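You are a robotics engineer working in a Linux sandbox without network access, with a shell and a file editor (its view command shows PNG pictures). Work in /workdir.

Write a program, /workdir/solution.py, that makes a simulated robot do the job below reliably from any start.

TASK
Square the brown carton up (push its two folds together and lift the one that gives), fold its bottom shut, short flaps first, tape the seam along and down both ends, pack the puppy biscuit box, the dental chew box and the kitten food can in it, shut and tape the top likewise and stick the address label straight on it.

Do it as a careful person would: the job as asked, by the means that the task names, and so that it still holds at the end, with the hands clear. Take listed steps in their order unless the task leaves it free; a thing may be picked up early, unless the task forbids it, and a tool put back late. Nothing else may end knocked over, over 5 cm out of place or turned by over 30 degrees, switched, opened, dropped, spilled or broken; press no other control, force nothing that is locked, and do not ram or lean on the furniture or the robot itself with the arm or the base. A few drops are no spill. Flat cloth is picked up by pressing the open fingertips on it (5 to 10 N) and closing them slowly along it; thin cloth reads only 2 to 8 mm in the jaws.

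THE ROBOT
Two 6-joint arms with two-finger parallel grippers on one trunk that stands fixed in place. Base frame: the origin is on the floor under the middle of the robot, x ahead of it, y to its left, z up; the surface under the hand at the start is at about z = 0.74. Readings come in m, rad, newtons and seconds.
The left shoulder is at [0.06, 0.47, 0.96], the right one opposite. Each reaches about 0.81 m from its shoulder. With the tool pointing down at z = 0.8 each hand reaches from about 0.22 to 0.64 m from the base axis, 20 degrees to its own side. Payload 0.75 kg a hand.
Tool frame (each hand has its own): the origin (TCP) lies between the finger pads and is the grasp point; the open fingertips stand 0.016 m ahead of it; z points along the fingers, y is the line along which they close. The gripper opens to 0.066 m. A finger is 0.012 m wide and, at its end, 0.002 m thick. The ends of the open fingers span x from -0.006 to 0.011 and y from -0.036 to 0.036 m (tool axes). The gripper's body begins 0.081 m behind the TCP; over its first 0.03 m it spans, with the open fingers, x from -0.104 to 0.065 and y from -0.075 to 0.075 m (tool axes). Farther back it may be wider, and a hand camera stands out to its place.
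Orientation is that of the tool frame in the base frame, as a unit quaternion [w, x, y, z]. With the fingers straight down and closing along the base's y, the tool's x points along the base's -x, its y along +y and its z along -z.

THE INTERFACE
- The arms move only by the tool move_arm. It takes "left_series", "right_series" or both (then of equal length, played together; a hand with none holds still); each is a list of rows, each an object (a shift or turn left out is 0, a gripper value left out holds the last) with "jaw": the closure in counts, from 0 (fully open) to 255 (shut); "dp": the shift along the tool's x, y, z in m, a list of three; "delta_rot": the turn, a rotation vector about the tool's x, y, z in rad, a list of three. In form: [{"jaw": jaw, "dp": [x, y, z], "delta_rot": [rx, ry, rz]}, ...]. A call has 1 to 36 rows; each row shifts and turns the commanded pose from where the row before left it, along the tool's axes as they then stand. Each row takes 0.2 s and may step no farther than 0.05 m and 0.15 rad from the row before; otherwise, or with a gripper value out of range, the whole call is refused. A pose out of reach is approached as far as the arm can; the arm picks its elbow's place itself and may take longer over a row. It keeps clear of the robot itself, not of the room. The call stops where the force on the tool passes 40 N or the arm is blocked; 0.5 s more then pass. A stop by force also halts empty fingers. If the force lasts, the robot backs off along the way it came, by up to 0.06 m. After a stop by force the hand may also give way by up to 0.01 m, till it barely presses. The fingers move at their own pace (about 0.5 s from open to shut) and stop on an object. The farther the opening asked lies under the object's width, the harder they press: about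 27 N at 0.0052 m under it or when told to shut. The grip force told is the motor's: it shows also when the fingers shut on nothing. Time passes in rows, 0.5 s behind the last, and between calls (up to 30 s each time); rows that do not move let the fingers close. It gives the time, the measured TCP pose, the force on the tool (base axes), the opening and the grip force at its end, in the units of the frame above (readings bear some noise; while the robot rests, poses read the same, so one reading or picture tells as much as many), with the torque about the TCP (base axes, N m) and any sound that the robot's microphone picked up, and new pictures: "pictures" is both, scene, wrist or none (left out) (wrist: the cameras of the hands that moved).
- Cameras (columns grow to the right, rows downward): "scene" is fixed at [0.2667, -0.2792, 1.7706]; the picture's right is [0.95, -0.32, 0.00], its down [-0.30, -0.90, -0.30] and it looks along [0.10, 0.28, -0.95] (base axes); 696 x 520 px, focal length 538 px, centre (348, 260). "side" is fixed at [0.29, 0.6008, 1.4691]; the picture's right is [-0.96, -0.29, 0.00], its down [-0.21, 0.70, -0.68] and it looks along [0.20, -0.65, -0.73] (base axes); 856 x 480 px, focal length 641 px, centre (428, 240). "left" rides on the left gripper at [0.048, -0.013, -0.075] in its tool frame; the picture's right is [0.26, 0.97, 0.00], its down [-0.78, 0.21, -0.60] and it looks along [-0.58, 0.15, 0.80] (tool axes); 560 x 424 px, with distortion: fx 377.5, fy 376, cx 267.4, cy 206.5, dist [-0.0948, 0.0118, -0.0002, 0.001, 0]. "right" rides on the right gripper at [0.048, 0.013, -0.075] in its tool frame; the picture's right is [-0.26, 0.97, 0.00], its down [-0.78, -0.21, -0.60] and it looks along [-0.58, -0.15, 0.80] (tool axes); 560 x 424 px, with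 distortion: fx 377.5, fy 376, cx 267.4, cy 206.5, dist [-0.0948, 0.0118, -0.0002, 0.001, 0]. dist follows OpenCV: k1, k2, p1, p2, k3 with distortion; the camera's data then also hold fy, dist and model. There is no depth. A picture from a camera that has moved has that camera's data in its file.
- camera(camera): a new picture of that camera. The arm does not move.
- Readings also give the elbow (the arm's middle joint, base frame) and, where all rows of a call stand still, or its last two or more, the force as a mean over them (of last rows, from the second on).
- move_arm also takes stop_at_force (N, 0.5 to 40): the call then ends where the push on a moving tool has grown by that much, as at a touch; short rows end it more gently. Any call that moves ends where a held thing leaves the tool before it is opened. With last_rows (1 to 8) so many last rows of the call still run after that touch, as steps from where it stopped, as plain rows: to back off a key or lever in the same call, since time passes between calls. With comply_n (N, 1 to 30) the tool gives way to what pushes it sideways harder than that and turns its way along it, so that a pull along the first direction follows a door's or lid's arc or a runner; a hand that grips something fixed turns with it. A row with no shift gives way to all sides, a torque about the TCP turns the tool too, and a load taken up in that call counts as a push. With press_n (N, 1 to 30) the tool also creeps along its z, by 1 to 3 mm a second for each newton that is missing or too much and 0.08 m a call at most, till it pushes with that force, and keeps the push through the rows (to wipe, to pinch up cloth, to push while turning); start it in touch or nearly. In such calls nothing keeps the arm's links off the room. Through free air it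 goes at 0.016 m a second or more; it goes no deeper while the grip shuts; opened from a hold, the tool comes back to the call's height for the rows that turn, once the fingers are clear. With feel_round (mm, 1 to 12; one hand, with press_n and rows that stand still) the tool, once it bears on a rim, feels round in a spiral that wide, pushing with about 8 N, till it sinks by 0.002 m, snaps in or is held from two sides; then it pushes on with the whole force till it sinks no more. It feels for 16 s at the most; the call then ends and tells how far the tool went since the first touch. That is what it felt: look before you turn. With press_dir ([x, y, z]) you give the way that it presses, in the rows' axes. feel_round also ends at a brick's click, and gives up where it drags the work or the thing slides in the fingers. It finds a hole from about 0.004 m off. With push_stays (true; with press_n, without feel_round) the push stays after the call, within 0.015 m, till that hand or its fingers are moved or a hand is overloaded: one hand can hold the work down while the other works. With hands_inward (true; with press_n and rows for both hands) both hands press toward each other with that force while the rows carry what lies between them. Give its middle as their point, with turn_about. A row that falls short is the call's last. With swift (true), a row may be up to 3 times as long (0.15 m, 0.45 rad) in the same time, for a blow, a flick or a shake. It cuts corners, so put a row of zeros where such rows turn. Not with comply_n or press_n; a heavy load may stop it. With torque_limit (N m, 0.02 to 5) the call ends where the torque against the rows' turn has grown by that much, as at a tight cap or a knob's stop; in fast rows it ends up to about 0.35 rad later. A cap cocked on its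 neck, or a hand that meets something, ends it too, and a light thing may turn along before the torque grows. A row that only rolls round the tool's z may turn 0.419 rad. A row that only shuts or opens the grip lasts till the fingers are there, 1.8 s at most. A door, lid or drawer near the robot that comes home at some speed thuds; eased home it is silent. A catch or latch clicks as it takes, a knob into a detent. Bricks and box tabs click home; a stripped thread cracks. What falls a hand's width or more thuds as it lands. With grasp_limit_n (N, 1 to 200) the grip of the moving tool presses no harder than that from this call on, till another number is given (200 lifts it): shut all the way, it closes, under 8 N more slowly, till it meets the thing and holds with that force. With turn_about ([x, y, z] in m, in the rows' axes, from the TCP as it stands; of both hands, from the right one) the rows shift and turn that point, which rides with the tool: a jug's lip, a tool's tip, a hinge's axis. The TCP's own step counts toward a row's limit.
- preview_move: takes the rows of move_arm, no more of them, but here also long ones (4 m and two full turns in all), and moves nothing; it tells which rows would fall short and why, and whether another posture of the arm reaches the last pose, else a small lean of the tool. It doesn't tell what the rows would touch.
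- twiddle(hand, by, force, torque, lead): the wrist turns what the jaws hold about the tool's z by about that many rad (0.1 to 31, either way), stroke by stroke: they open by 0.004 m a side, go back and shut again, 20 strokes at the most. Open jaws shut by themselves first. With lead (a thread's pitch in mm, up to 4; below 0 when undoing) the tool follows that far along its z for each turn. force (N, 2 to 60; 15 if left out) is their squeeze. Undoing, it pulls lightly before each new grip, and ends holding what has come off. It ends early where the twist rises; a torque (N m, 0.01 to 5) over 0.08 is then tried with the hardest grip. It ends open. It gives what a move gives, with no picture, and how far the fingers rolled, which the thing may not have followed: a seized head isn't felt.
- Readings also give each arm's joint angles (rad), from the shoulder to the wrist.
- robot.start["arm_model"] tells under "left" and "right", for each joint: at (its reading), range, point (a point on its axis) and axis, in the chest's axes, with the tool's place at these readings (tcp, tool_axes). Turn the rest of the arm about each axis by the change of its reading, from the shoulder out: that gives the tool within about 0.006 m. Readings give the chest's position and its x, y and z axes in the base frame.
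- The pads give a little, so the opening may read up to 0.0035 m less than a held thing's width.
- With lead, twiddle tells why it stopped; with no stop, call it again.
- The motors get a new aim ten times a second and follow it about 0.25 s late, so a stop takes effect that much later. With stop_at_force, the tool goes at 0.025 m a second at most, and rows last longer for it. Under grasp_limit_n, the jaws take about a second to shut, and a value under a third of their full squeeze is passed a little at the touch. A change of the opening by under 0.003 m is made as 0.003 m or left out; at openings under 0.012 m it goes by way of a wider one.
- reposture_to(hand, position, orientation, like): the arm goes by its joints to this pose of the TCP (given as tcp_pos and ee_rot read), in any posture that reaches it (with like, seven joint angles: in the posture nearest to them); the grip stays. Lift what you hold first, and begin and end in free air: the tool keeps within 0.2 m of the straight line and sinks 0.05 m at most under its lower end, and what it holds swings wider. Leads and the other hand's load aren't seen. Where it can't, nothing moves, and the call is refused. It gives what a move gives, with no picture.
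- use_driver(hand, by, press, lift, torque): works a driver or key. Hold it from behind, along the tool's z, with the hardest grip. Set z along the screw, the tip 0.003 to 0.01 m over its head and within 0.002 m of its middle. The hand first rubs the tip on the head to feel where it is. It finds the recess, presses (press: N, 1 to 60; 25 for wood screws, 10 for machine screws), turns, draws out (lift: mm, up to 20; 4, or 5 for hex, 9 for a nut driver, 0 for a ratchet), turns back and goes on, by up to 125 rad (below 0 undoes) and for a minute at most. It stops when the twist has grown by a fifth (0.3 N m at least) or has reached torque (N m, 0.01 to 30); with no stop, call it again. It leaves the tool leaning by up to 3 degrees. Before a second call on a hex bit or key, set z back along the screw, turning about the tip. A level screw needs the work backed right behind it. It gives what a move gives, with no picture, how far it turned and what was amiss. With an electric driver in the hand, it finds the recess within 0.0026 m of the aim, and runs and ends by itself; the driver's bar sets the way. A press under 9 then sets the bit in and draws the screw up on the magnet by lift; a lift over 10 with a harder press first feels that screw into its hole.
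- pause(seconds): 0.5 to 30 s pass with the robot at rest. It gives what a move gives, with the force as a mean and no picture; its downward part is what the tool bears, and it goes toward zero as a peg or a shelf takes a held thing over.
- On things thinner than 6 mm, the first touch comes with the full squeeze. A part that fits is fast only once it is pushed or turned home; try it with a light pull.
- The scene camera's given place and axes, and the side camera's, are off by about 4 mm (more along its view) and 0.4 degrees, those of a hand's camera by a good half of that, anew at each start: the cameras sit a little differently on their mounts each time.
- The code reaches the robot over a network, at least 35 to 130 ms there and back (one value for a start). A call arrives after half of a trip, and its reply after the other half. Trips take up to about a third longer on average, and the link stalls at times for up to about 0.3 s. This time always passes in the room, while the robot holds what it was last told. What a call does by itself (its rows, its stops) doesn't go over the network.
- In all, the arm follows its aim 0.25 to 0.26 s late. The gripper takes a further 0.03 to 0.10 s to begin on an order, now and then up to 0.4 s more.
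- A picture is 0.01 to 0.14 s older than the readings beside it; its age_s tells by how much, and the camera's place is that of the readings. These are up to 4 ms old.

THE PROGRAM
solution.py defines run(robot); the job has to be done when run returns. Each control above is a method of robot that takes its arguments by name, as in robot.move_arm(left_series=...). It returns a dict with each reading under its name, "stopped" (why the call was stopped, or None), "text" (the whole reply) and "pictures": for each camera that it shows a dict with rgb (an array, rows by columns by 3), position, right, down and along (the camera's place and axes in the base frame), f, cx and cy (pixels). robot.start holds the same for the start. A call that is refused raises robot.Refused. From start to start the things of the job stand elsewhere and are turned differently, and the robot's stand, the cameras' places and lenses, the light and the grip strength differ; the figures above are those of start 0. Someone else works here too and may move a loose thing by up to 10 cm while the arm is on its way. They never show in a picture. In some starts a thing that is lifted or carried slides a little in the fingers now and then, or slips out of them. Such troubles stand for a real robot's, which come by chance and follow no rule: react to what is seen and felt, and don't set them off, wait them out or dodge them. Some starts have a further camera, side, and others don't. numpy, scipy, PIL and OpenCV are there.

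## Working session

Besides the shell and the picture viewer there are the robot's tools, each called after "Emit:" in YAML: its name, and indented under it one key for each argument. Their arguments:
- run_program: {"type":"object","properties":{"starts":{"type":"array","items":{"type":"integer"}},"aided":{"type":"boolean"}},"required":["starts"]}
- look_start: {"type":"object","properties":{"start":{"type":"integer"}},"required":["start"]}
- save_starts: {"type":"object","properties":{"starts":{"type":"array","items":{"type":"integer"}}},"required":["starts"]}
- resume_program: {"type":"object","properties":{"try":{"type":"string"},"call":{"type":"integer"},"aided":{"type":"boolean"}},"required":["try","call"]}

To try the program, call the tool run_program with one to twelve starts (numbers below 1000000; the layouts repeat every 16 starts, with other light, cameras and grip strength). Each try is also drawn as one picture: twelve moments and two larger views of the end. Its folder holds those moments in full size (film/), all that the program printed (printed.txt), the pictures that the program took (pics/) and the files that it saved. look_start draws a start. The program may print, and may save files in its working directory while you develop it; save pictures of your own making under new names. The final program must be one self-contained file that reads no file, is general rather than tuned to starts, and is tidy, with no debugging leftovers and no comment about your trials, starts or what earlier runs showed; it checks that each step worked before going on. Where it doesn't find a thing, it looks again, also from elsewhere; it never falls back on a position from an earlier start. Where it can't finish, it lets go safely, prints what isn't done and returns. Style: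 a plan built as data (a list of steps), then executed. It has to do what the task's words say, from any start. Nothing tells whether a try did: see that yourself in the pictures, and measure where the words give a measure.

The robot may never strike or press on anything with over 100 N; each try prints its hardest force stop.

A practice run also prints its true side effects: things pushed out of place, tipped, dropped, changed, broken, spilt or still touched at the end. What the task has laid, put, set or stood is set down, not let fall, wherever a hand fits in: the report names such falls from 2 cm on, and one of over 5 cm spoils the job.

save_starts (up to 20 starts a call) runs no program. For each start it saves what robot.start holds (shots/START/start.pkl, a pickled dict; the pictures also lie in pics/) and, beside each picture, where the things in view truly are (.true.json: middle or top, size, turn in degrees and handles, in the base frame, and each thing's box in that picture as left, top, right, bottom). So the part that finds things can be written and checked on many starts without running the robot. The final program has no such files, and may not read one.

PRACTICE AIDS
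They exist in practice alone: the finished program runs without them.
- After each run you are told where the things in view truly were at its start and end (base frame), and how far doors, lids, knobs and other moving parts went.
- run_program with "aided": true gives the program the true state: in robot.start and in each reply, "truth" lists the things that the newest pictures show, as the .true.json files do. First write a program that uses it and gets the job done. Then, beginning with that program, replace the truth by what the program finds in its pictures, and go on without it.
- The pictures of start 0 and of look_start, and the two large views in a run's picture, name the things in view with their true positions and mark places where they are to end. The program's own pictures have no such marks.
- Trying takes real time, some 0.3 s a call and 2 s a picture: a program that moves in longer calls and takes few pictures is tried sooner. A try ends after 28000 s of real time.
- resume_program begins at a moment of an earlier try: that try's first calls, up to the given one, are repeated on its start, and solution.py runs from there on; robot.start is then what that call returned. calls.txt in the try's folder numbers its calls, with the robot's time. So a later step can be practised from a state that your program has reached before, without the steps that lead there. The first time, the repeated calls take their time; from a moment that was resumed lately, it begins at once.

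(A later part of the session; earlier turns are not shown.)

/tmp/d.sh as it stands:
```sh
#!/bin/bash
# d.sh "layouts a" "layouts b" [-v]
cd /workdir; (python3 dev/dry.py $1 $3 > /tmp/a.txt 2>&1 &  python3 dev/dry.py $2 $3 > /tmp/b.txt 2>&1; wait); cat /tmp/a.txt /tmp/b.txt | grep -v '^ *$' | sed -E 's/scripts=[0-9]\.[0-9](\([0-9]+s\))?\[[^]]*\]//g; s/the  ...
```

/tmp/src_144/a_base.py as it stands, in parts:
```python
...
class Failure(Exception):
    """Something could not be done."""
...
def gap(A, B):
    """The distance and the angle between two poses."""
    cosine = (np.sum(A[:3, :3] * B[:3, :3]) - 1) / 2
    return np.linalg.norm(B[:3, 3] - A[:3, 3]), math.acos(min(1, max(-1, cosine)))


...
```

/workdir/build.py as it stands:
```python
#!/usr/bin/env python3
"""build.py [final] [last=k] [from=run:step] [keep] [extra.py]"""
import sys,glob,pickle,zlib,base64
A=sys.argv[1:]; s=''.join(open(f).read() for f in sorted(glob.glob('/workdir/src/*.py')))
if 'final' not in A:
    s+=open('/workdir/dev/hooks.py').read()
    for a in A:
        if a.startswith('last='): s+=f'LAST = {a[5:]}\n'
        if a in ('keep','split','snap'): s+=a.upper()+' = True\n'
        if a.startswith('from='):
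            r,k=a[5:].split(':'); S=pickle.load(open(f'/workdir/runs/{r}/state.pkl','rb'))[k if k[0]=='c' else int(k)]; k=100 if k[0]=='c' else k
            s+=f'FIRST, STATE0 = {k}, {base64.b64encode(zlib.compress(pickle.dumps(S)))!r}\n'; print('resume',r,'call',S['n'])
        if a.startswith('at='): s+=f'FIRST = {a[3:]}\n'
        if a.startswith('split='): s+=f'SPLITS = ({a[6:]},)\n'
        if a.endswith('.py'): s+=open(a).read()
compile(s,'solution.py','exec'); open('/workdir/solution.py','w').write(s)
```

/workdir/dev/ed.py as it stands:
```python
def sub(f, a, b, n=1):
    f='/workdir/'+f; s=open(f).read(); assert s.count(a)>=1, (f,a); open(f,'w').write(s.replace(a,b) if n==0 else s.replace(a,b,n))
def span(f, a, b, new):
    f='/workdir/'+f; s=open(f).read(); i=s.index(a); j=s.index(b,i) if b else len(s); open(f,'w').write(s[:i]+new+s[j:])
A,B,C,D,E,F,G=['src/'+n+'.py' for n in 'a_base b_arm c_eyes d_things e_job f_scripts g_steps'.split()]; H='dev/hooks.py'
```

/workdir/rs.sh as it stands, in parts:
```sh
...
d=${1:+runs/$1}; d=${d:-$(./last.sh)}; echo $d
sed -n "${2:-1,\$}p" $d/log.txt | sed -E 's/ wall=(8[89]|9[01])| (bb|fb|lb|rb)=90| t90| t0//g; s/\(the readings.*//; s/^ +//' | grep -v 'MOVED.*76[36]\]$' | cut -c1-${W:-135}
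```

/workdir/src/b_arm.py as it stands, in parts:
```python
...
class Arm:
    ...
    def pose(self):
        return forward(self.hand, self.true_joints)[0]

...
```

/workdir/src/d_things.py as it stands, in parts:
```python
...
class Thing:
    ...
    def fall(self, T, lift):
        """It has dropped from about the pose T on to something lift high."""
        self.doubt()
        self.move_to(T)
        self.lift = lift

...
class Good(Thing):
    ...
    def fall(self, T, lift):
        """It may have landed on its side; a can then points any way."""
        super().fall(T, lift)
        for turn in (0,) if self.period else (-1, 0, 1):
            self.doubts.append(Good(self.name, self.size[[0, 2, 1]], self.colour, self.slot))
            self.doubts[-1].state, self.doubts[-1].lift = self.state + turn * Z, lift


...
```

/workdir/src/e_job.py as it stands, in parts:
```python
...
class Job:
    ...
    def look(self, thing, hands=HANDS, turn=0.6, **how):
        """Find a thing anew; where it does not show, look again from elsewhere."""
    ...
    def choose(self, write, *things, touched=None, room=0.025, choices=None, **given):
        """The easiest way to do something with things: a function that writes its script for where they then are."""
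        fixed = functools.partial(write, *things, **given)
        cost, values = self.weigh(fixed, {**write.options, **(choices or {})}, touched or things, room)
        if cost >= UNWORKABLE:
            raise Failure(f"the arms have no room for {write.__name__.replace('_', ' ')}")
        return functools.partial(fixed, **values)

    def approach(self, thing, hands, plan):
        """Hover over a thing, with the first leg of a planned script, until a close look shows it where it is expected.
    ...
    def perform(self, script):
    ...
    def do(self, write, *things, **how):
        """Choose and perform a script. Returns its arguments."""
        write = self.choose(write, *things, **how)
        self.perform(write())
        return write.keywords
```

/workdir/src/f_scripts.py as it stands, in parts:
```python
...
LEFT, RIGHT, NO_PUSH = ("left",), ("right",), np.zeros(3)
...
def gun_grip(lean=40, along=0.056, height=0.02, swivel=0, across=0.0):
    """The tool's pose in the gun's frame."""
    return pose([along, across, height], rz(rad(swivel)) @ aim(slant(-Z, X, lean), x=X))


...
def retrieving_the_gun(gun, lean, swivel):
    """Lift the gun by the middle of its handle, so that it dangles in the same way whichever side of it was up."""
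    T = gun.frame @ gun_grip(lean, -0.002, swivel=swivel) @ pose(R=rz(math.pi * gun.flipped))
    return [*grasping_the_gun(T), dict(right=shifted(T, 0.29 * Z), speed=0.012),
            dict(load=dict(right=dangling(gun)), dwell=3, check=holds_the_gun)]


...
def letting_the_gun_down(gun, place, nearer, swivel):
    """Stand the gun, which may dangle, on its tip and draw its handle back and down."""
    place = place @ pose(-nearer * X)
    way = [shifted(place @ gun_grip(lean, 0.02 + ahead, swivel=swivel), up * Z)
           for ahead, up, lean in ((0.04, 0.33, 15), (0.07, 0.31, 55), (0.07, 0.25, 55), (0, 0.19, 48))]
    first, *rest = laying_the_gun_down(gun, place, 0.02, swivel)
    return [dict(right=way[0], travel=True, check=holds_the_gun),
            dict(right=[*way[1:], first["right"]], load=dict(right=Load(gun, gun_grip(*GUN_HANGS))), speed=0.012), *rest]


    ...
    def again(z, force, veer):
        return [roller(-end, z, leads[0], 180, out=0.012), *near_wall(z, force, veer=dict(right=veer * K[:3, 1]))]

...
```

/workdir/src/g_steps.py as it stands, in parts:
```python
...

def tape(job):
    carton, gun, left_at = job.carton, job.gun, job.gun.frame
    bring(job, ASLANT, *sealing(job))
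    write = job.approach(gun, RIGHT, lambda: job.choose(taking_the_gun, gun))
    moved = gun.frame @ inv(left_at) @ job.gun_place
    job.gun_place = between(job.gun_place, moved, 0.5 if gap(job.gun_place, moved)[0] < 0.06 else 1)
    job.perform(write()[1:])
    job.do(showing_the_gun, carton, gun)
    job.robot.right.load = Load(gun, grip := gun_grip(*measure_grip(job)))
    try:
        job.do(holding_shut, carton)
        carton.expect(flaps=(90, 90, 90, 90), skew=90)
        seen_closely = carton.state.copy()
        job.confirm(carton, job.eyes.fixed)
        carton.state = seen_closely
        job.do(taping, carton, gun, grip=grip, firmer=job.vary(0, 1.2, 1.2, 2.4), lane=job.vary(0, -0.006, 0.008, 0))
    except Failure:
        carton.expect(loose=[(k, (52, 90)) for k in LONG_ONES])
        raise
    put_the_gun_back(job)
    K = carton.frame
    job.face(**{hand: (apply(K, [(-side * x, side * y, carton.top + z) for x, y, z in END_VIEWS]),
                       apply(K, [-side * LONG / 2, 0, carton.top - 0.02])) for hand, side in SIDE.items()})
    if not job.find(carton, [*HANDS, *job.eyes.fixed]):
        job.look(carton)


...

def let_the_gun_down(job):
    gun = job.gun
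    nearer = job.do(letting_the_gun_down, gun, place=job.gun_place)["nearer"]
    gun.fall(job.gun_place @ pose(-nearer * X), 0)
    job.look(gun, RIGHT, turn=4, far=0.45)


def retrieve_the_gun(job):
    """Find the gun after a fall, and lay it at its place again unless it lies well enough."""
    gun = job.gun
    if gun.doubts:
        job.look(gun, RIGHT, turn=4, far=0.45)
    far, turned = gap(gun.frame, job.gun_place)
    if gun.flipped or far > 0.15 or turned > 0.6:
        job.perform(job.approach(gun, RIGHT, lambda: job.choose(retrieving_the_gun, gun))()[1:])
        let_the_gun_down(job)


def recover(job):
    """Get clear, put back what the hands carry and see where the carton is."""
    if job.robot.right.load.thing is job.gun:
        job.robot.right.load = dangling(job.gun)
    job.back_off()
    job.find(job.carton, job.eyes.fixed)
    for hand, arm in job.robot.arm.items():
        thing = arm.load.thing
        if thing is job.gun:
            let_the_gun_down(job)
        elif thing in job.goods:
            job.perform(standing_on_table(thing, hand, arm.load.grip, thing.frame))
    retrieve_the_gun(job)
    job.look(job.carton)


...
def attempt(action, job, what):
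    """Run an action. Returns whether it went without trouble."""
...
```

Emit:
run_program:
  starts: [306,312,314]
  aided: true

```text
start 306: the program ran to its end; ended at 221 s after 108 calls; force stops 0; side effects: none; picture: runs/148_start306/film.png
truly, at the start (base frame, m): brown carton middle [0.412, -0.149, 0.742], turned -92.0 degrees; puppy biscuit box middle [0.422, 0.121, 0.759], turned 24.0 degrees; brown carton inside top [0.368, -0.148, 0.828], turned -92.0 degrees; dental chew box middle [0.388, 0.031, 0.756], turned -9.0 degrees; kitten food can middle [0.287, 0.036, 0.759], turned -108.0 degrees; address label middle [0.535, 0.052, 0.815], turned -94.0 degrees; blue ball middle [0.339, 0.251, 0.762], turned -90.0 degrees; orange ball middle [0.277, 0.251, 0.762], turned -90.0 degrees; thumb nut middle [0.42, 0.22, 0.747], turned -90.0 degrees; pompom teaser middle [0.51, 0.217, 0.778], turned -90.0 degrees; label feeder middle [0.561, 0.051, 0.777], turned -94.0 degrees; brown carton left bottom flap middle [0.323, -0.111, 0.749], turned to 0.0 degrees (shut 90.0, open 0.0); ball stand middle [0.308, 0.282, 0.744], turned -90.0 degrees; brown carton left wall middle [0.413, -0.114, 0.749], turned to 2.0 degrees (shut 90.0, open 0.0); yellow ball middle [0.339, 0.313, 0.762], turned -90.0 degrees; brown carton front bottom flap middle [0.319, -0.146, 0.742], turned to 0.0 degrees (shut 90.0, open 0.0)
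truly, at the end (base frame, m): brown carton middle [0.396, -0.139, 0.742], turned -83.0 degrees; puppy biscuit box middle [0.422, 0.121, 0.759], turned 24.0 degrees; brown carton inside top [0.351, -0.144, 0.829], turned -83.0 degrees; dental chew box middle [0.388, 0.031, 0.756], turned -9.0 degrees; kitten food can middle [0.287, 0.036, 0.759], turned -108.0 degrees; address label middle [0.535, 0.052, 0.815], turned -94.0 degrees; brown carton back bottom flap middle [0.323, -0.319, 0.752], turned to 0.0 degrees (shut 90.0, open 0.0); brown carton left bottom flap middle [0.302, -0.115, 0.749], turned to 0.0 degrees (shut 90.0, open 0.0); brown carton right bottom flap middle [0.331, -0.353, 0.745], turned to 0.3 degrees (shut 90.0, open 0.0); brown carton left wall middle [0.392, -0.104, 0.749], turned to 2.0 degrees (shut 90.0, open 0.0); brown carton front bottom flap middle [0.303, -0.15, 0.742], turned to -0.0 degrees (shut 90.0, open 0.0); brown carton back wall middle [0.416, -0.308, 0.752], turned to 178.0 degrees (shut 90.0, open 0.0); brown carton left top flap middle [0.481, -0.094, 0.749], turned to 0.1 degrees (shut 90.0, open 0.0); brown carton front top flap middle [0.489, -0.128, 0.742], turned to -0.0 degrees (shut 90.0, open 0.0); red tape gun middle [0.375, -0.529, 0.769], turned 29.0 degrees; brown carton back top flap middle [0.509, -0.297, 0.751], turned to 0.3 degrees (shut 90.0, open 0.0)
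truly, parts that move: brown carton left bottom flap turns from 90 (shut) to 0 (open) degrees: 0 at the start, 0 to 0 on the way, 0 at the end; brown carton left wall turns from 90 (shut) to 0 (open) degrees: 2 at the start, 2 to 2 on the way, 2 at the end; brown carton front bottom flap turns from 90 (shut) to 0 (open) degrees: 0 at the start, 0 to 0 on the way, -0 at the end; brown carton right bottom flap turns from 90 (shut) to 0 (open) degrees: -0 at the start, -0 to 0.3 on the way, 0.3 at the end; brown carton back wall turns from 90 (shut) to 0 (open) degrees: 178 at the start, 178 to 178 on the way, 178 at the end; brown carton back top flap turns from 90 (shut) to 0 (open) degrees: 0 at the start, 0 to 0.4 on the way, 0.3 at the end; brown carton right top flap turns from 90 (shut) to 0 (open) degrees: -0 at the start, -0.1 to -0 on the way, 0 at the end; brown carton front top flap turns from 90 (shut) to 0 (open) degrees: 0 at the start, 0 to 0 on the way, -0 at the end

start 312: the program ran to its end; ended at 165 s after 108 calls; force stops 0; side effects: wj gun on the floor; picture: runs/148_start312/film.png
truly, at the start (base frame, m): brown carton middle [0.433, -0.139, 0.742], turned -71.0 degrees; puppy biscuit box middle [0.424, 0.103, 0.759], turned 88.0 degrees; brown carton inside top [0.391, -0.153, 0.828], turned -71.0 degrees; dental chew box middle [0.39, 0.22, 0.756], turned 153.0 degrees; kitten food can middle [0.318, 0.08, 0.759], turned -88.0 degrees; address label middle [0.604, 0.088, 0.815], turned -84.0 degrees; brown carton left bottom flap middle [0.336, -0.134, 0.749], turned to 0.0 degrees (shut 90.0, open 0.0); brown carton front bottom flap middle [0.344, -0.169, 0.742], turned to 0.0 degrees (shut 90.0, open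 0.0); brown carton left wall middle [0.422, -0.105, 0.749], turned to 2.0 degrees (shut 90.0, open 0.0); orange ball middle [0.327, 0.301, 0.762], turned -90.0 degrees; blue ball middle [0.389, 0.301, 0.762], turned -90.0 degrees; green ball middle [0.327, 0.363, 0.762], turned -90.0 degrees; brown carton left top flap middle [0.507, -0.077, 0.749], turned to 0.0 degrees (shut 90.0, open 0.0); ball stand middle [0.358, 0.333, 0.744], turned -90.0 degrees; brown carton back bottom flap middle [0.398, -0.33, 0.752], turned to 0.0 degrees (shut 90.0, open 0.0); yellow ball middle [0.389, 0.363, 0.762], turned -90.0 degrees
truly, at the end (base frame, m): brown carton middle [0.433, -0.139, 0.742], turned -71.0 degrees; puppy biscuit box middle [0.424, 0.103, 0.759], turned 88.0 degrees; brown carton inside top [0.391, -0.153, 0.828], turned -71.0 degrees; dental chew box middle [0.39, 0.22, 0.756], turned 153.0 degrees; kitten food can middle [0.318, 0.08, 0.759], turned -88.0 degrees; address label middle [0.604, 0.088, 0.815], turned -84.0 degrees; brown carton back bottom flap middle [0.398, -0.33, 0.752], turned to 0.0 degrees (shut 90.0, open 0.0); brown carton right bottom flap middle [0.413, -0.362, 0.745], turned to -0.0 degrees (shut 90.0, open 0.0); brown carton right wall middle [0.499, -0.333, 0.745], turned to 2.0 degrees (shut 90.0, open 0.0); brown carton back wall middle [0.487, -0.3, 0.752], turned to 178.0 degrees (shut 90.0, open 0.0); brown carton right top flap middle [0.584, -0.304, 0.745], turned to -0.0 degrees (shut 90.0, open 0.0); brown carton back top flap middle [0.576, -0.27, 0.752], turned to 0.0 degrees (shut 90.0, open 0.0)
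truly, parts that move: brown carton left bottom flap turns from 90 (shut) to 0 (open) degrees: 0 at the start, 0 to 0 on the way, 0 at the end; brown carton front bottom flap turns from 90 (shut) to 0 (open) degrees: 0 at the start, 0 to 0 on the way, 0 at the end; brown carton left wall turns from 90 (shut) to 0 (open) degrees: 2 at the start, 2 to 2 on the way, 2 at the end; brown carton left top flap turns from 90 (shut) to 0 (open) degrees: 0 at the start, 0 to 0 on the way, 0 at the end; brown carton back bottom flap turns from 90 (shut) to 0 (open) degrees: 0 at the start, 0 to 0 on the way, 0 at the end; brown carton right bottom flap turns from 90 (shut) to 0 (open) degrees: -0 at the start, -0 to -0 on the way, -0 at the end; brown carton right wall turns from 90 (shut) to 0 (open) degrees: 2 at the start, 2 to 2 on the way, 2 at the end; brown carton back wall turns from 90 (shut) to 0 (open) degrees: 178 at the start, 178 to 178 on the way, 178 at the end

start 314: the program ran to its end; ended at 135 s after 63 calls; force stops 1, the hardest at 49 N; side effects: wj gun is still touched; picture: runs/148_start314/film.png
truly, at the start (base frame, m): brown carton middle [0.441, -0.136, 0.742], turned -93.0 degrees; puppy biscuit box middle [0.417, 0.115, 0.759], turned 126.0 degrees; brown carton inside top [0.396, -0.133, 0.828], turned -93.0 degrees; dental chew box middle [0.303, 0.148, 0.756], turned 15.0 degrees; kitten food can middle [0.295, 0.04, 0.759], turned -127.0 degrees; address label middle [0.534, 0.087, 0.815], turned -106.0 degrees; brown carton left bottom flap middle [0.353, -0.096, 0.749], turned to 0.0 degrees (shut 90.0, open 0.0); brown carton front bottom flap middle [0.347, -0.13, 0.742], turned to 0.0 degrees (shut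 90.0, open 0.0); blue ball middle [0.339, 0.251, 0.762], turned -90.0 degrees; orange ball middle [0.277, 0.251, 0.762], turned -90.0 degrees; thumb nut middle [0.42, 0.22, 0.747], turned -90.0 degrees; brown carton back bottom flap middle [0.337, -0.3, 0.752], turned to 0.0 degrees (shut 90.0, open 0.0); brown carton left wall middle [0.443, -0.101, 0.749], turned to 2.0 degrees (shut 90.0, open 0.0); pompom teaser middle [0.51, 0.217, 0.778], turned -90.0 degrees; yellow ball middle [0.339, 0.313, 0.762], turned -90.0 degrees; ball stand middle [0.308, 0.282, 0.744], turned -90.0 degrees
truly, at the end (base frame, m): brown carton middle [0.466, -0.118, 0.742], turned -107.0 degrees; puppy biscuit box middle [0.417, 0.115, 0.759], turned 126.0 degrees; brown carton inside top [0.423, -0.105, 0.828], turned -107.0 degrees; dental chew box middle [0.303, 0.148, 0.756], turned 15.0 degrees; kitten food can middle [0.295, 0.04, 0.759], turned -127.0 degrees; address label middle [0.534, 0.087, 0.815], turned -106.0 degrees; red tape gun middle [0.31, -0.573, 1.056], turned -176.0 degrees; brown carton right top flap middle [0.493, -0.341, 0.745], turned to -0.0 degrees (shut 90.0, open 0.0); brown carton right wall middle [0.407, -0.315, 0.745], turned to 2.0 degrees (shut 90.0, open 0.0); brown carton back top flap middle [0.507, -0.308, 0.752], turned to 0.0 degrees (shut 90.0, open 0.0); brown carton back wall middle [0.417, -0.281, 0.752], turned to 178.0 degrees (shut 90.0, open 0.0); brown carton right bottom flap middle [0.321, -0.289, 0.745], turned to -0.0 degrees (shut 90.0, open 0.0); orange ball middle [0.277, 0.251, 0.762], turned -90.0 degrees; green ball middle [0.277, 0.313, 0.762], turned -90.0 degrees
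truly, parts that move: brown carton left bottom flap turns from 90 (shut) to 0 (open) degrees: 0 at the start, 0 to 0 on the way, 0 at the end; brown carton front bottom flap turns from 90 (shut) to 0 (open) degrees: 0 at the start, 0 to 0 on the way, 0 at the end; brown carton back bottom flap turns from 90 (shut) to 0 (open) degrees: 0 at the start, 0 to 0.1 on the way, 0.1 at the end; brown carton left wall turns from 90 (shut) to 0 (open) degrees: 2 at the start, 2 to 2 on the way, 2 at the end; brown carton right bottom flap turns from 90 (shut) to 0 (open) degrees: -0 at the start, -0 to -0 on the way, -0 at the end; brown carton right wall turns from 90 (shut) to 0 (open) degrees: 2 at the start, 2 to 2 on the way, 2 at the end; brown carton back wall turns from 90 (shut) to 0 (open) degrees: 178 at the start, 178 to 178 on the way, 178 at the end; brown carton back top flap turns from 90 (shut) to 0 (open) degrees: 0 at the start, 0 to 0 on the way, 0 at the end
```

```bash
cd /workdir; for s in 306 312 314; do echo == $s; sed -n '8,$p' runs/148_start$s/log.txt | sed -E 's/C\[[-0-9,]*\] y-?[0-9]+ t[0-9]+ (wall=[0-9.]+)?//' | grep -v "^   \.\[\|^  File\|^    " | cut -c1-150 | head -16; done; python3 - <<'EOF'
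import cv2,glob,numpy as np
ims=[cv2.resize(cv2.imread(f'/workdir/runs/148_start{s}/film.png')[:600],(1000,470)) for s in (312,314)]
cv2.imwrite('/workdir/v/m.png',np.vstack(ims))
EOF
```

```text
== 306
  plan retrieving_the_gun 0.0 lean:20
   g[40] goal[-425,-12,240] m[-2,-1,4] true[-329,35,34] off[-1,-1,0] p0 F[0,0,-5] w22 lm[0,2,-1] 
  plan letting_the_gun_down 3.0 swivel:15
   MOVED [44] red tape gun [444,-534,781]->[448,-533,767]
  see[51] tape gun q0.75/11 [343,-564] 30 err[-15,-2] 1.8 z0.761 t176
flipped True
  see[56] brown carton q0.77/1 [390,-140] [96,178,0,0,0,0] err[-6,-1,0] -0.8 | 
  plan retrieving_the_gun 0.0 
  see[58] tape gun q0.64/1 [347,-568] 31 err[-11,-6] 2.8 z0.761 t176
   g[63] goal[-417,6,243] m[-1,-1,4] true[-364,-44,15] off[0,-1,1] p0 F[0,0,-5] w22 lm[0,1,3] 
  plan letting_the_gun_down 3.0 swivel:15
  see[74] tape gun q0.76/11 [357,-568] 29 err[-13,-2] -0.5 z0.769 t0
  see[79] brown carton q0.60/1 [387,-140] [96,178,0,0,0,0] err[-9,-1,0] -1.0 |  
flipped False [319,-570,740]
  plan taking_the_gun 0.1 swivel:-10
  see[81] tape gun q0.74/1 [355,-568] 28 err[-15,-2] -1.5 z0.769 t0
== 312
  plan retrieving_the_gun 0.1 lean:0
   g[40] goal[-354,35,239] m[0,-2,4] true[-249,15,32] off[0,-3,2] p0 F[-1,0,-6] w22 lm[-1,0,-1] 
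  plan letting_the_gun_down 0.2 nearer:0.09
   TXT 42 stopped in row 4 (right hand): the held thing left the tool; the commanded pose is now the measured one
Trouble, trying to flip: a move was stopped (stopped in row 4 (right hand): the held thing left the tool; the commanded pose is now the measured one).
flipped False
  see[47] brown carton q0.82/1 [433,-143] [109,178,0,0,0,0] err[0,-4,0] -0.4 |  
  see[52] tape gun q0.00/15 NOT FOUND  
  see[56] tape gun q0.00/15 NOT FOUND 
  see[60] tape gun q0.31/15 NOT FOUND  
Trouble, trying to recover: the tape gun is not to be seen.
  see[65] brown carton q0.80/1 [433,-143] [109,178,0,0,0,0] err[0,-4,0] -0.4 |  
  see[69] tape gun q0.00/15 NOT FOUND  
  see[73] tape gun q0.31/14 NOT FOUND 
  see[77] tape gun q0.25/14 NOT FOUND  
Trouble, trying to recover: the tape gun is not to be seen.
== 314
  plan retrieving_the_gun 0.1 lean:0
   g[40] goal[-424,162,239] m[1,2,2] true[-330,161,32] off[0,-1,-1] p0 F[-1,0,-5] w18 lm[-1,3,0] 
  plan letting_the_gun_down 0.1 
   TXT 44 stopped in row 6 (right hand): the force on the tool passed its limit at 49 N (the readings are from after the stop); the commanded pose is 
Trouble, trying to flip: a move was stopped (stopped in row 6 (right hand): the force on the tool passed its limit at 49 N (the readings are from afte
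flipped False
   g[47] goal[-457,-149,163] m[5,-4,13] true[-494,-235,-3] off[0,0,0] p0 F[0,0,-6] w14 lm[0,0,9] 
  see[49] brown carton q0.83/1 [469,-118] [73,178,0,0,0,0] err[3,0,0] 0.4 |  
  plan letting_the_gun_down 0.1 
Trouble, trying to recover: the right hand has no proper hold of the tape gun.
   g[52] goal[-426,12,284] m[1,-3,2] true[-500,3,101] off[0,0,0] p0 F[-1,2,-6] w14 lm[0,2,8] 
   g[53] goal[-426,12,284] m[1,-3,3] true[-499,2,101] off[0,0,0] p0 F[-1,3,-6] w14 lm[0,1,9] 
   g[54] goal[-426,12,334] m[1,-3,2] true[-498,1,150] off[0,0,0] p0 F[0,3,-6] w14 lm[-1,1,6] 
  see[56] brown carton q0.72/1 [469,-118] [73,178,0,0,0,0] err[3,0,0] 0.4 | 
  plan letting_the_gun_down 0.1 
Trouble, trying to recover: the right hand has no proper hold of the tape gun.
```

View /workdir/v/m.png

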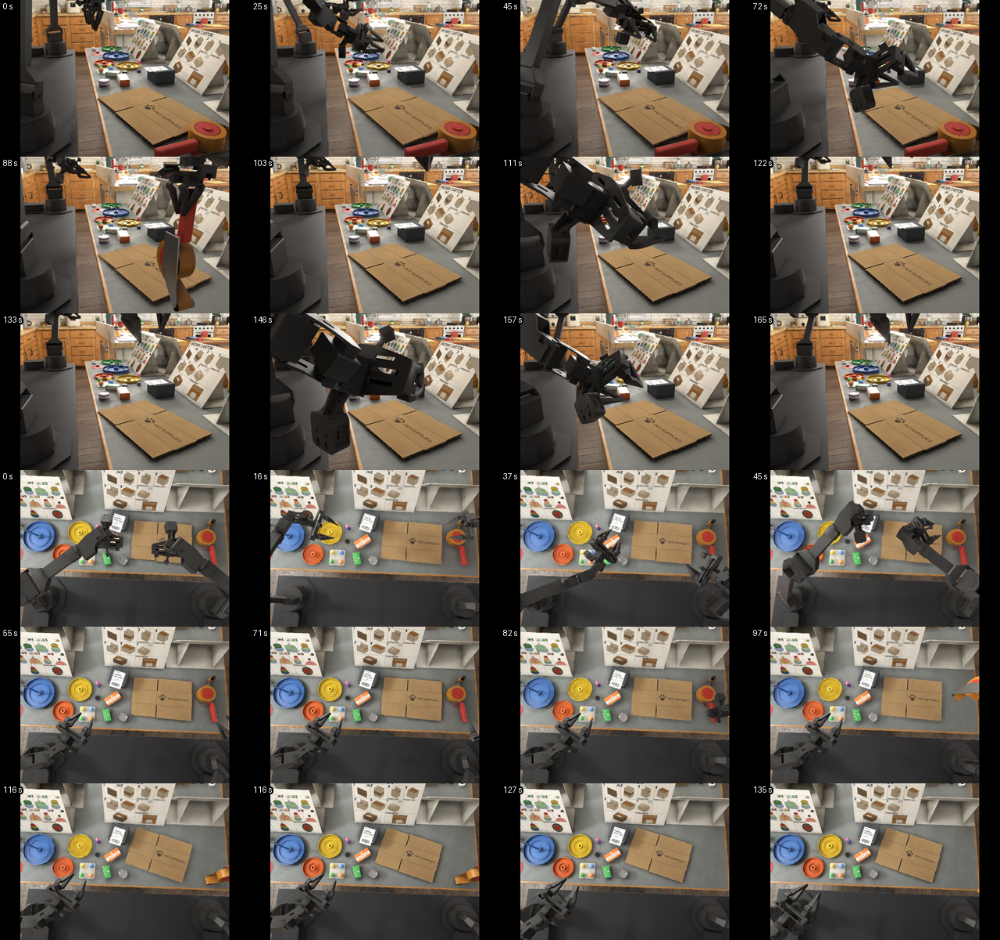

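```bash
cd /workdir; cat > /tmp/e6.py <<'EOF'
import sys; sys.path.insert(0,'dev')
from ed import *
sub(F,'gun_grip(lean, -0.002, swivel=swivel)','gun_grip(lean, 0.008, swivel=swivel)')
sub(F,'dict(right=way[0], travel=True, check=holds_the_gun),','dict(right=way[0], travel=True),')
span(G,'def let_the_gun_down(job):','def recover(job):','')
sub(G,'''    retrieve_the_gun(job)
    job.look(job.carton)
''','''    attempt(find_the_gun, job, "find the tape gun")
    job.look(job.carton)
''')
sub(G,'''def tape(job):
    carton, gun, left_at = job.carton, job.gun, job.gun.frame
''','''def let_the_gun_down(job):
    nearer = job.do(letting_the_gun_down, job.gun, place=job.gun_place)["nearer"]
    job.gun.fall(job.gun_place @ pose(-nearer * X), 0)


def find_the_gun(job):
    if job.gun.doubts:
        job.look(job.gun, RIGHT, turn=4, far=0.45)


def retrieve_the_gun(job):
    """If the gun has fallen and lies badly, lay it at its place again."""
    gun = job.gun
    for _ in range(3):
        find_the_gun(job)
        far, turned = gap(gun.frame, job.gun_place)
        if far < 0.15 and turned < 0.6 and not gun.flipped:
            return
        job.perform(job.approach(gun, RIGHT, lambda: job.choose(retrieving_the_gun, gun))()[1:])
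        let_the_gun_down(job)
    raise Failure("the tape gun does not lie as it should")


def tape(job):
    retrieve_the_gun(job)
    carton, gun, left_at = job.carton, job.gun, job.gun.frame
''')
EOF
python3 /tmp/e6.py; (LIM=6 timeout 560 /tmp/d.sh "0 1 2 3" "4 5 6 7") | grep -v "^ *[a-z].* t=[0-9]* *$" | cut -c1-200 | tail -60
```

```text
== 0 gun [ 0.378 -0.544  0.08 ]
  end t 845 calls 217 cpu 66
== 1 gun [ 0.38  -0.537  0.067]
  end t 870 calls 222 cpu 68
== 2 gun [ 0.333 -0.575  0.248]
  square  
        sweep-tape gu -0.002@21(21-21); l-body-dental  -0.000@18(16-18); l-tips-dental  -0.005@3(3-12) /22
  end t 831 calls 212 cpu 82
== 3 gun [ 0.373 -0.55  -0.015]
  end t 848 calls 215 cpu 71
== 4 gun [ 0.396 -0.426  0.239]
  square  scripts=7836.0[along:0.035 left_tilt:15 right_til:25 slide:0.03]
        l-jump 0.000@17(17-17); r-tips-tape gu -0.021@3(2-9); l-body-puppy b 0.006@18(18-18); l-body-kitten  0.006@6(3-16); r-body-tape gu 0.006@7(3-8); l-body-address 0.008@21(17-21) /22
  pack the puppy biscuit t=445 passing_over=4084.1[along:0.02 away:(-0.025, 0) y:-0.02]
        l-tips-address -0.011@3(1-4) /12
  end t 865 calls 224 cpu 91
== 5 gun [ 0.372 -0.547  0.117]
  end t 867 calls 219 cpu 70
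== 6 gun [ 0.321 -0.594  0.316]
  turn the carton over   t=388 scripts=5489.6(7s)[to_x:0.42 to_y:-0.22 to_yaw:20 way:(-1, 166) left_tilt:(14, 22)]
        l-body-address -0.007@1(1-2) /20
  end t 866 calls 219 cpu 104
== 7 gun [ 0.421 -0.538  0.234]
  end t 835 calls 212 cpu 61
```

```bash
cd /workdir; (LIM=6 timeout 570 /tmp/d.sh "8 9 10 11" "12 13 14 15") | grep -v "^ *[a-z].* t=[0-9]* *$" | cut -c1-200 | tail -60; awk 'length>125{print FILENAME": "FNR": "length}' src/*.py; ./build.py
```

```text
== 8 gun [ 0.449 -0.502  0.12 ]
  end t 864 calls 220 cpu 72
== 9 gun [ 0.354 -0.549  0.078]
  end t 856 calls 216 cpu 69
== 10 gun [ 0.336 -0.55   0.098]
  turn the carton over   t=376 scripts=5837.2(7s)[to_x:0.42 to_y:-0.19 to_yaw:10 way:(-1, 166) right_til:(8, 22)]
        l-body-address -0.010@1(1-2); l-q1 0.086@2(1-2) /20
  end t 849 calls 214 cpu 99
== 11 gun [ 0.4   -0.553  0.199]
  end t 839 calls 209 cpu 72
== 12 gun [ 0.344 -0.497  0.029]
  pack the puppy biscuit t=458 passing_over=2049.1[along:0.02 away:(-0.025, 0) yaw:60]
        l-tips-address -0.011@3(1-4) /12
  end t 861 calls 219 cpu 83
== 13 gun [ 0.438 -0.537  0.111]
  pack the puppy biscuit t=428 passing_over=1012.6[pitch:28 along:-0.02 away:(-0.025, 0)]
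        l-tips-address -0.009@4(1-4); l-q1 0.083@4(3-4) /12
  end t 838 calls 216 cpu 64
== 14 gun [ 0.347 -0.533 -0.005]
  square  scripts=1132.0(4s)[along:-0.02 slide:0.05]
        l-body-puppy b 0.002@18(15-18); r-tips-tape gu -0.003@3(3-5) /22
  end t 887 calls 224 cpu 85
== 15 gun [ 0.36  -0.505 -0.056]
  end t 848 calls 215 cpu 66
src/d_things.py: 133: 126
src/f_scripts.py: 29: 127
src/f_scripts.py: 189: 126
```

Emit:
run_program:
  starts: [400,401,402,403,404,405,406,407,408,409,410,411]
  aided: true

```text
start 400: the program ran to its end; ended at 965 s after 514 calls; force stops 0; side effects: none; picture: runs/149_start400/film.png
truly, at the start (base frame, m): brown carton middle [0.46, -0.113, 0.742], turned -90.0 degrees; puppy biscuit box middle [0.445, 0.137, 0.759], turned -86.0 degrees; brown carton inside top [0.415, -0.113, 0.828], turned -90.0 degrees; dental chew box middle [0.316, 0.192, 0.756], turned 68.0 degrees; kitten food can middle [0.369, 0.095, 0.759], turned -88.0 degrees; address label middle [0.575, 0.147, 0.815], turned -90.0 degrees; brown carton left bottom flap middle [0.37, -0.077, 0.749], turned to 0.0 degrees (shut 90.0, open 0.0); brown carton front bottom flap middle [0.366, -0.113, 0.742], turned to 0.0 degrees (shut 90.0, open 0.0); blue ball middle [0.389, 0.301, 0.762], turned -90.0 degrees; orange ball middle [0.327, 0.301, 0.762], turned -90.0 degrees; brown carton left wall middle [0.46, -0.077, 0.749], turned to 2.0 degrees (shut 90.0, open 0.0); thumb nut middle [0.47, 0.27, 0.747], turned -90.0 degrees; yellow ball middle [0.389, 0.363, 0.762], turned -90.0 degrees; green ball middle [0.327, 0.363, 0.762], turned -90.0 degrees; brown carton back bottom flap middle [0.366, -0.282, 0.752], turned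 to 0.0 degrees (shut 90.0, open 0.0); ball stand middle [0.358, 0.332, 0.744], turned -90.0 degrees
truly, at the end (base frame, m): brown carton middle [0.423, -0.323, 0.792], turned -179.0 degrees; puppy biscuit box middle [0.445, 0.137, 0.759], turned -86.0 degrees; brown carton inside top [0.422, -0.236, 0.748], turned -179.0 degrees; dental chew box middle [0.316, 0.192, 0.756], turned 68.0 degrees; kitten food can middle [0.369, 0.095, 0.759], turned -88.0 degrees; address label middle [0.575, 0.147, 0.815], turned -90.0 degrees; brown carton back top flap middle [0.415, -0.15, 0.886], turned to 0.6 degrees (shut 90.0, open 0.0); brown carton right top flap middle [0.297, -0.238, 0.882], turned to 0.0 degrees (shut 90.0, open 0.0); brown carton front top flap middle [0.423, -0.323, 0.886], turned to -0.7 degrees (shut 90.0, open 0.0); brown carton back wall middle [0.415, -0.149, 0.792], turned to 92.3 degrees (shut 90.0, open 0.0); brown carton right wall middle [0.297, -0.237, 0.792], turned to 87.7 degrees (shut 90.0, open 0.0); brown carton left top flap middle [0.541, -0.235, 0.882], turned to 0.0 degrees (shut 90.0, open 0.0); brown carton right bottom flap middle [0.34, -0.235, 0.746], turned to 89.9 degrees (shut 90.0, open 0.0); brown carton back bottom flap middle [0.415, -0.193, 0.742], turned to 90.2 degrees (shut 90.0, open 0.0); brown carton front bottom flap middle [0.423, -0.28, 0.742], turned to 90.1 degrees (shut 90.0, open 0.0); brown carton left wall middle [0.541, -0.235, 0.792], turned to 87.7 degrees (shut 90.0, open 0.0)
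truly, parts that move: brown carton left bottom flap turns from 90 (shut) to 0 (open) degrees: 0 at the start, 0 to 137.3 on the way, 89.9 at the end; brown carton front bottom flap turns from 90 (shut) to 0 (open) degrees: 0 at the start, 0 to 90.3 on the way, 90.1 at the end; brown carton left wall turns from 90 (shut) to 0 (open) degrees: 2 at the start, 2 to 133.5 on the way, 87.7 at the end; brown carton back bottom flap turns from 90 (shut) to 0 (open) degrees: 0 at the start, 0 to 90.3 on the way, 90.2 at the end; brown carton right bottom flap turns from 90 (shut) to 0 (open) degrees: -0 at the start, -0 to 137.3 on the way, 89.9 at the end; brown carton right wall turns from 90 (shut) to 0 (open) degrees: 2 at the start, 2 to 133.5 on the way, 87.7 at the end; brown carton back wall turns from 90 (shut) to 0 (open) degrees: 178 at the start, 46.5 to 178 on the way, 92.3 at the end; brown carton right top flap turns from 90 (shut) to 0 (open) degrees: -0 at the start, -0 to -0 on the way, 0 at the end

start 401: the program ran to its end; ended at 1152 s after 512 calls; force stops 0; side effects: none; picture: runs/149_start401/film.png
truly, at the start (base frame, m): brown carton middle [0.46, -0.113, 0.742], turned -90.0 degrees; puppy biscuit box middle [0.481, 0.086, 0.759], turned 70.0 degrees; brown carton inside top [0.415, -0.113, 0.828], turned -90.0 degrees; dental chew box middle [0.313, 0.223, 0.756], turned 93.0 degrees; kitten food can middle [0.317, 0.087, 0.759], turned 77.0 degrees; address label middle [0.575, 0.148, 0.815], turned -90.0 degrees; brown carton left bottom flap middle [0.37, -0.077, 0.749], turned to 0.0 degrees (shut 90.0, open 0.0); brown carton front bottom flap middle [0.366, -0.113, 0.742], turned to 0.0 degrees (shut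 90.0, open 0.0); brown carton left wall middle [0.46, -0.077, 0.749], turned to 2.0 degrees (shut 90.0, open 0.0); orange ball middle [0.327, 0.301, 0.762], turned -90.0 degrees; brown carton back bottom flap middle [0.366, -0.282, 0.752], turned to 0.0 degrees (shut 90.0, open 0.0); blue ball middle [0.389, 0.301, 0.762], turned -90.0 degrees; brown carton right bottom flap middle [0.37, -0.318, 0.745], turned to -0.0 degrees (shut 90.0, open 0.0); green ball middle [0.327, 0.363, 0.762], turned -90.0 degrees; ball stand middle [0.358, 0.333, 0.744], turned -90.0 degrees; thumb nut middle [0.47, 0.271, 0.747], turned -90.0 degrees
truly, at the end (base frame, m): brown carton middle [0.366, -0.211, 0.792], turned 158.0 degrees; address label middle [0.412, -0.097, 0.845], turned -111.0 degrees; brown carton front top flap middle [0.382, -0.171, 0.843], turned to 90.2 degrees (shut 90.0, open 0.0); brown carton right top flap middle [0.325, -0.1, 0.839], turned to 90.0 degrees (shut 90.0, open 0.0); brown carton back top flap middle [0.413, -0.089, 0.843], turned to 90.3 degrees (shut 90.0, open 0.0); brown carton left top flap middle [0.47, -0.16, 0.839], turned to 90.0 degrees (shut 90.0, open 0.0); brown carton right wall middle [0.284, -0.085, 0.792], turned to 89.1 degrees (shut 90.0, open 0.0); brown carton back wall middle [0.429, -0.049, 0.792], turned to 90.9 degrees (shut 90.0, open 0.0); brown carton left wall middle [0.511, -0.175, 0.792], turned to 89.1 degrees (shut 90.0, open 0.0); brown carton front bottom flap middle [0.382, -0.171, 0.742], turned to 90.0 degrees (shut 90.0, open 0.0); label feeder middle [0.601, 0.147, 0.777], turned -90.0 degrees; orange ball middle [0.327, 0.301, 0.762], turned -90.0 degrees; blue ball middle [0.389, 0.301, 0.762],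 turned -90.0 degrees; thumb nut middle [0.47, 0.271, 0.747], turned -90.0 degrees; pompom teaser middle [0.56, 0.267, 0.778], turned -90.0 degrees
truly, parts that move: brown carton left bottom flap turns from 90 (shut) to 0 (open) degrees: 0 at the start, 0 to 138.1 on the way, 89.7 at the end; brown carton front bottom flap turns from 90 (shut) to 0 (open) degrees: 0 at the start, -0.3 to 90.3 on the way, 90 at the end; brown carton left wall turns from 90 (shut) to 0 (open) degrees: 2 at the start, 2 to 131.9 on the way, 89.1 at the end; brown carton back bottom flap turns from 90 (shut) to 0 (open) degrees: 0 at the start, 0 to 90.3 on the way, 90 at the end; brown carton right bottom flap turns from 90 (shut) to 0 (open) degrees: -0 at the start, -0 to 137.3 on the way, 89.7 at the end; brown carton right wall turns from 90 (shut) to 0 (open) degrees: 2 at the start, 2 to 131.9 on the way, 89.1 at the end; brown carton back wall turns from 90 (shut) to 0 (open) degrees: 178 at the start, 48.1 to 178 on the way, 90.9 at the end; brown carton right top flap turns from 90 (shut) to 0 (open) degrees: -0 at the start, -0 to 127.8 on the way, 90 at the end

start 402: the program ran to its end; ended at 1152 s after 511 calls; force stops 0; side effects: none; picture: runs/149_start402/film.png
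truly, at the start (base frame, m): brown carton middle [0.412, -0.149, 0.742], turned -92.0 degrees; puppy biscuit box middle [0.422, 0.121, 0.759], turned 24.0 degrees; brown carton inside top [0.368, -0.148, 0.828], turned -92.0 degrees; dental chew box middle [0.388, 0.031, 0.756], turned -9.0 degrees; kitten food can middle [0.287, 0.036, 0.759], turned -108.0 degrees; address label middle [0.535, 0.052, 0.815], turned -94.0 degrees; brown carton back bottom flap middle [0.313, -0.316, 0.752], turned to 0.0 degrees (shut 90.0, open 0.0); brown carton front bottom flap middle [0.319, -0.146, 0.742], turned to 0.0 degrees (shut 90.0, open 0.0); brown carton back wall middle [0.407, -0.319, 0.752], turned to 178.0 degrees (shut 90.0, open 0.0); brown carton left bottom flap middle [0.323, -0.111, 0.749], turned to 0.0 degrees (shut 90.0, open 0.0); brown carton left wall middle [0.413, -0.114, 0.749], turned to 2.0 degrees (shut 90.0, open 0.0); blue ball middle [0.339, 0.251, 0.762], turned -90.0 degrees; brown carton back top flap middle [0.501, -0.321, 0.752], turned to 0.0 degrees (shut 90.0, open 0.0); brown carton front top flap middle [0.506, -0.152, 0.742], turned to 0.0 degrees (shut 90.0, open 0.0); brown carton left top flap middle [0.503, -0.116, 0.749], turned to 0.0 degrees (shut 90.0, open 0.0); orange ball middle [0.277, 0.251, 0.762], turned -90.0 degrees
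truly, at the end (base frame, m): brown carton middle [0.345, -0.187, 0.792], turned 148.0 degrees; address label middle [0.41, -0.077, 0.845], turned -122.0 degrees; brown carton front top flap middle [0.367, -0.15, 0.843], turned to 90.1 degrees (shut 90.0, open 0.0); brown carton right top flap middle [0.323, -0.07, 0.839], turned to 90.0 degrees (shut 90.0, open 0.0); brown carton back top flap middle [0.411, -0.074, 0.843], turned to 90.3 degrees (shut 90.0, open 0.0); brown carton left top flap middle [0.455, -0.154, 0.839], turned to 90.0 degrees (shut 90.0, open 0.0); brown carton back wall middle [0.433, -0.038, 0.792], turned to 91.3 degrees (shut 90.0, open 0.0); brown carton right wall middle [0.286, -0.048, 0.792], turned to 88.7 degrees (shut 90.0, open 0.0); brown carton left wall middle [0.493, -0.176, 0.792], turned to 88.7 degrees (shut 90.0, open 0.0); brown carton right bottom flap middle [0.323, -0.07, 0.745], turned to 89.7 degrees (shut 90.0, open 0.0); label feeder middle [0.561, 0.051, 0.777], turned -94.0 degrees; blue ball middle [0.339, 0.251, 0.762], turned -90.0 degrees; thumb nut middle [0.42, 0.22, 0.747], turned -90.0 degrees; pompom teaser middle [0.51, 0.217, 0.778], turned -90.0 degrees; orange ball middle [0.277, 0.251, 0.762], turned -90.0 degrees; ball stand middle [0.308, 0.282, 0.744], turned -90.0 degrees
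truly, parts that move: brown carton back bottom flap turns from 90 (shut) to 0 (open) degrees: 0 at the start, 0 to 90.3 on the way, 90 at the end; brown carton front bottom flap turns from 90 (shut) to 0 (open) degrees: 0 at the start, 0 to 90.3 on the way, 90 at the end; brown carton back wall turns from 90 (shut) to 0 (open) degrees: 178 at the start, 47.6 to 178 on the way, 91.3 at the end; brown carton left bottom flap turns from 90 (shut) to 0 (open) degrees: 0 at the start, 0 to 137.5 on the way, 89.7 at the end; brown carton left wall turns from 90 (shut) to 0 (open) degrees: 2 at the start, 2 to 132.4 on the way, 88.7 at the end; brown carton back top flap turns from 90 (shut) to 0 (open) degrees: 0 at the start, -1.1 to 90.3 on the way, 90.3 at the end; brown carton front top flap turns from 90 (shut) to 0 (open) degrees: 0 at the start, -0.5 to 90.3 on the way, 90.1 at the end; brown carton left top flap turns from 90 (shut) to 0 (open) degrees: 0 at the start, 0 to 130.2 on the way, 90 at the end

start 403: the program ran to its end; ended at 272 s after 121 calls; force stops 0; side effects: none; picture: runs/149_start403/film.png
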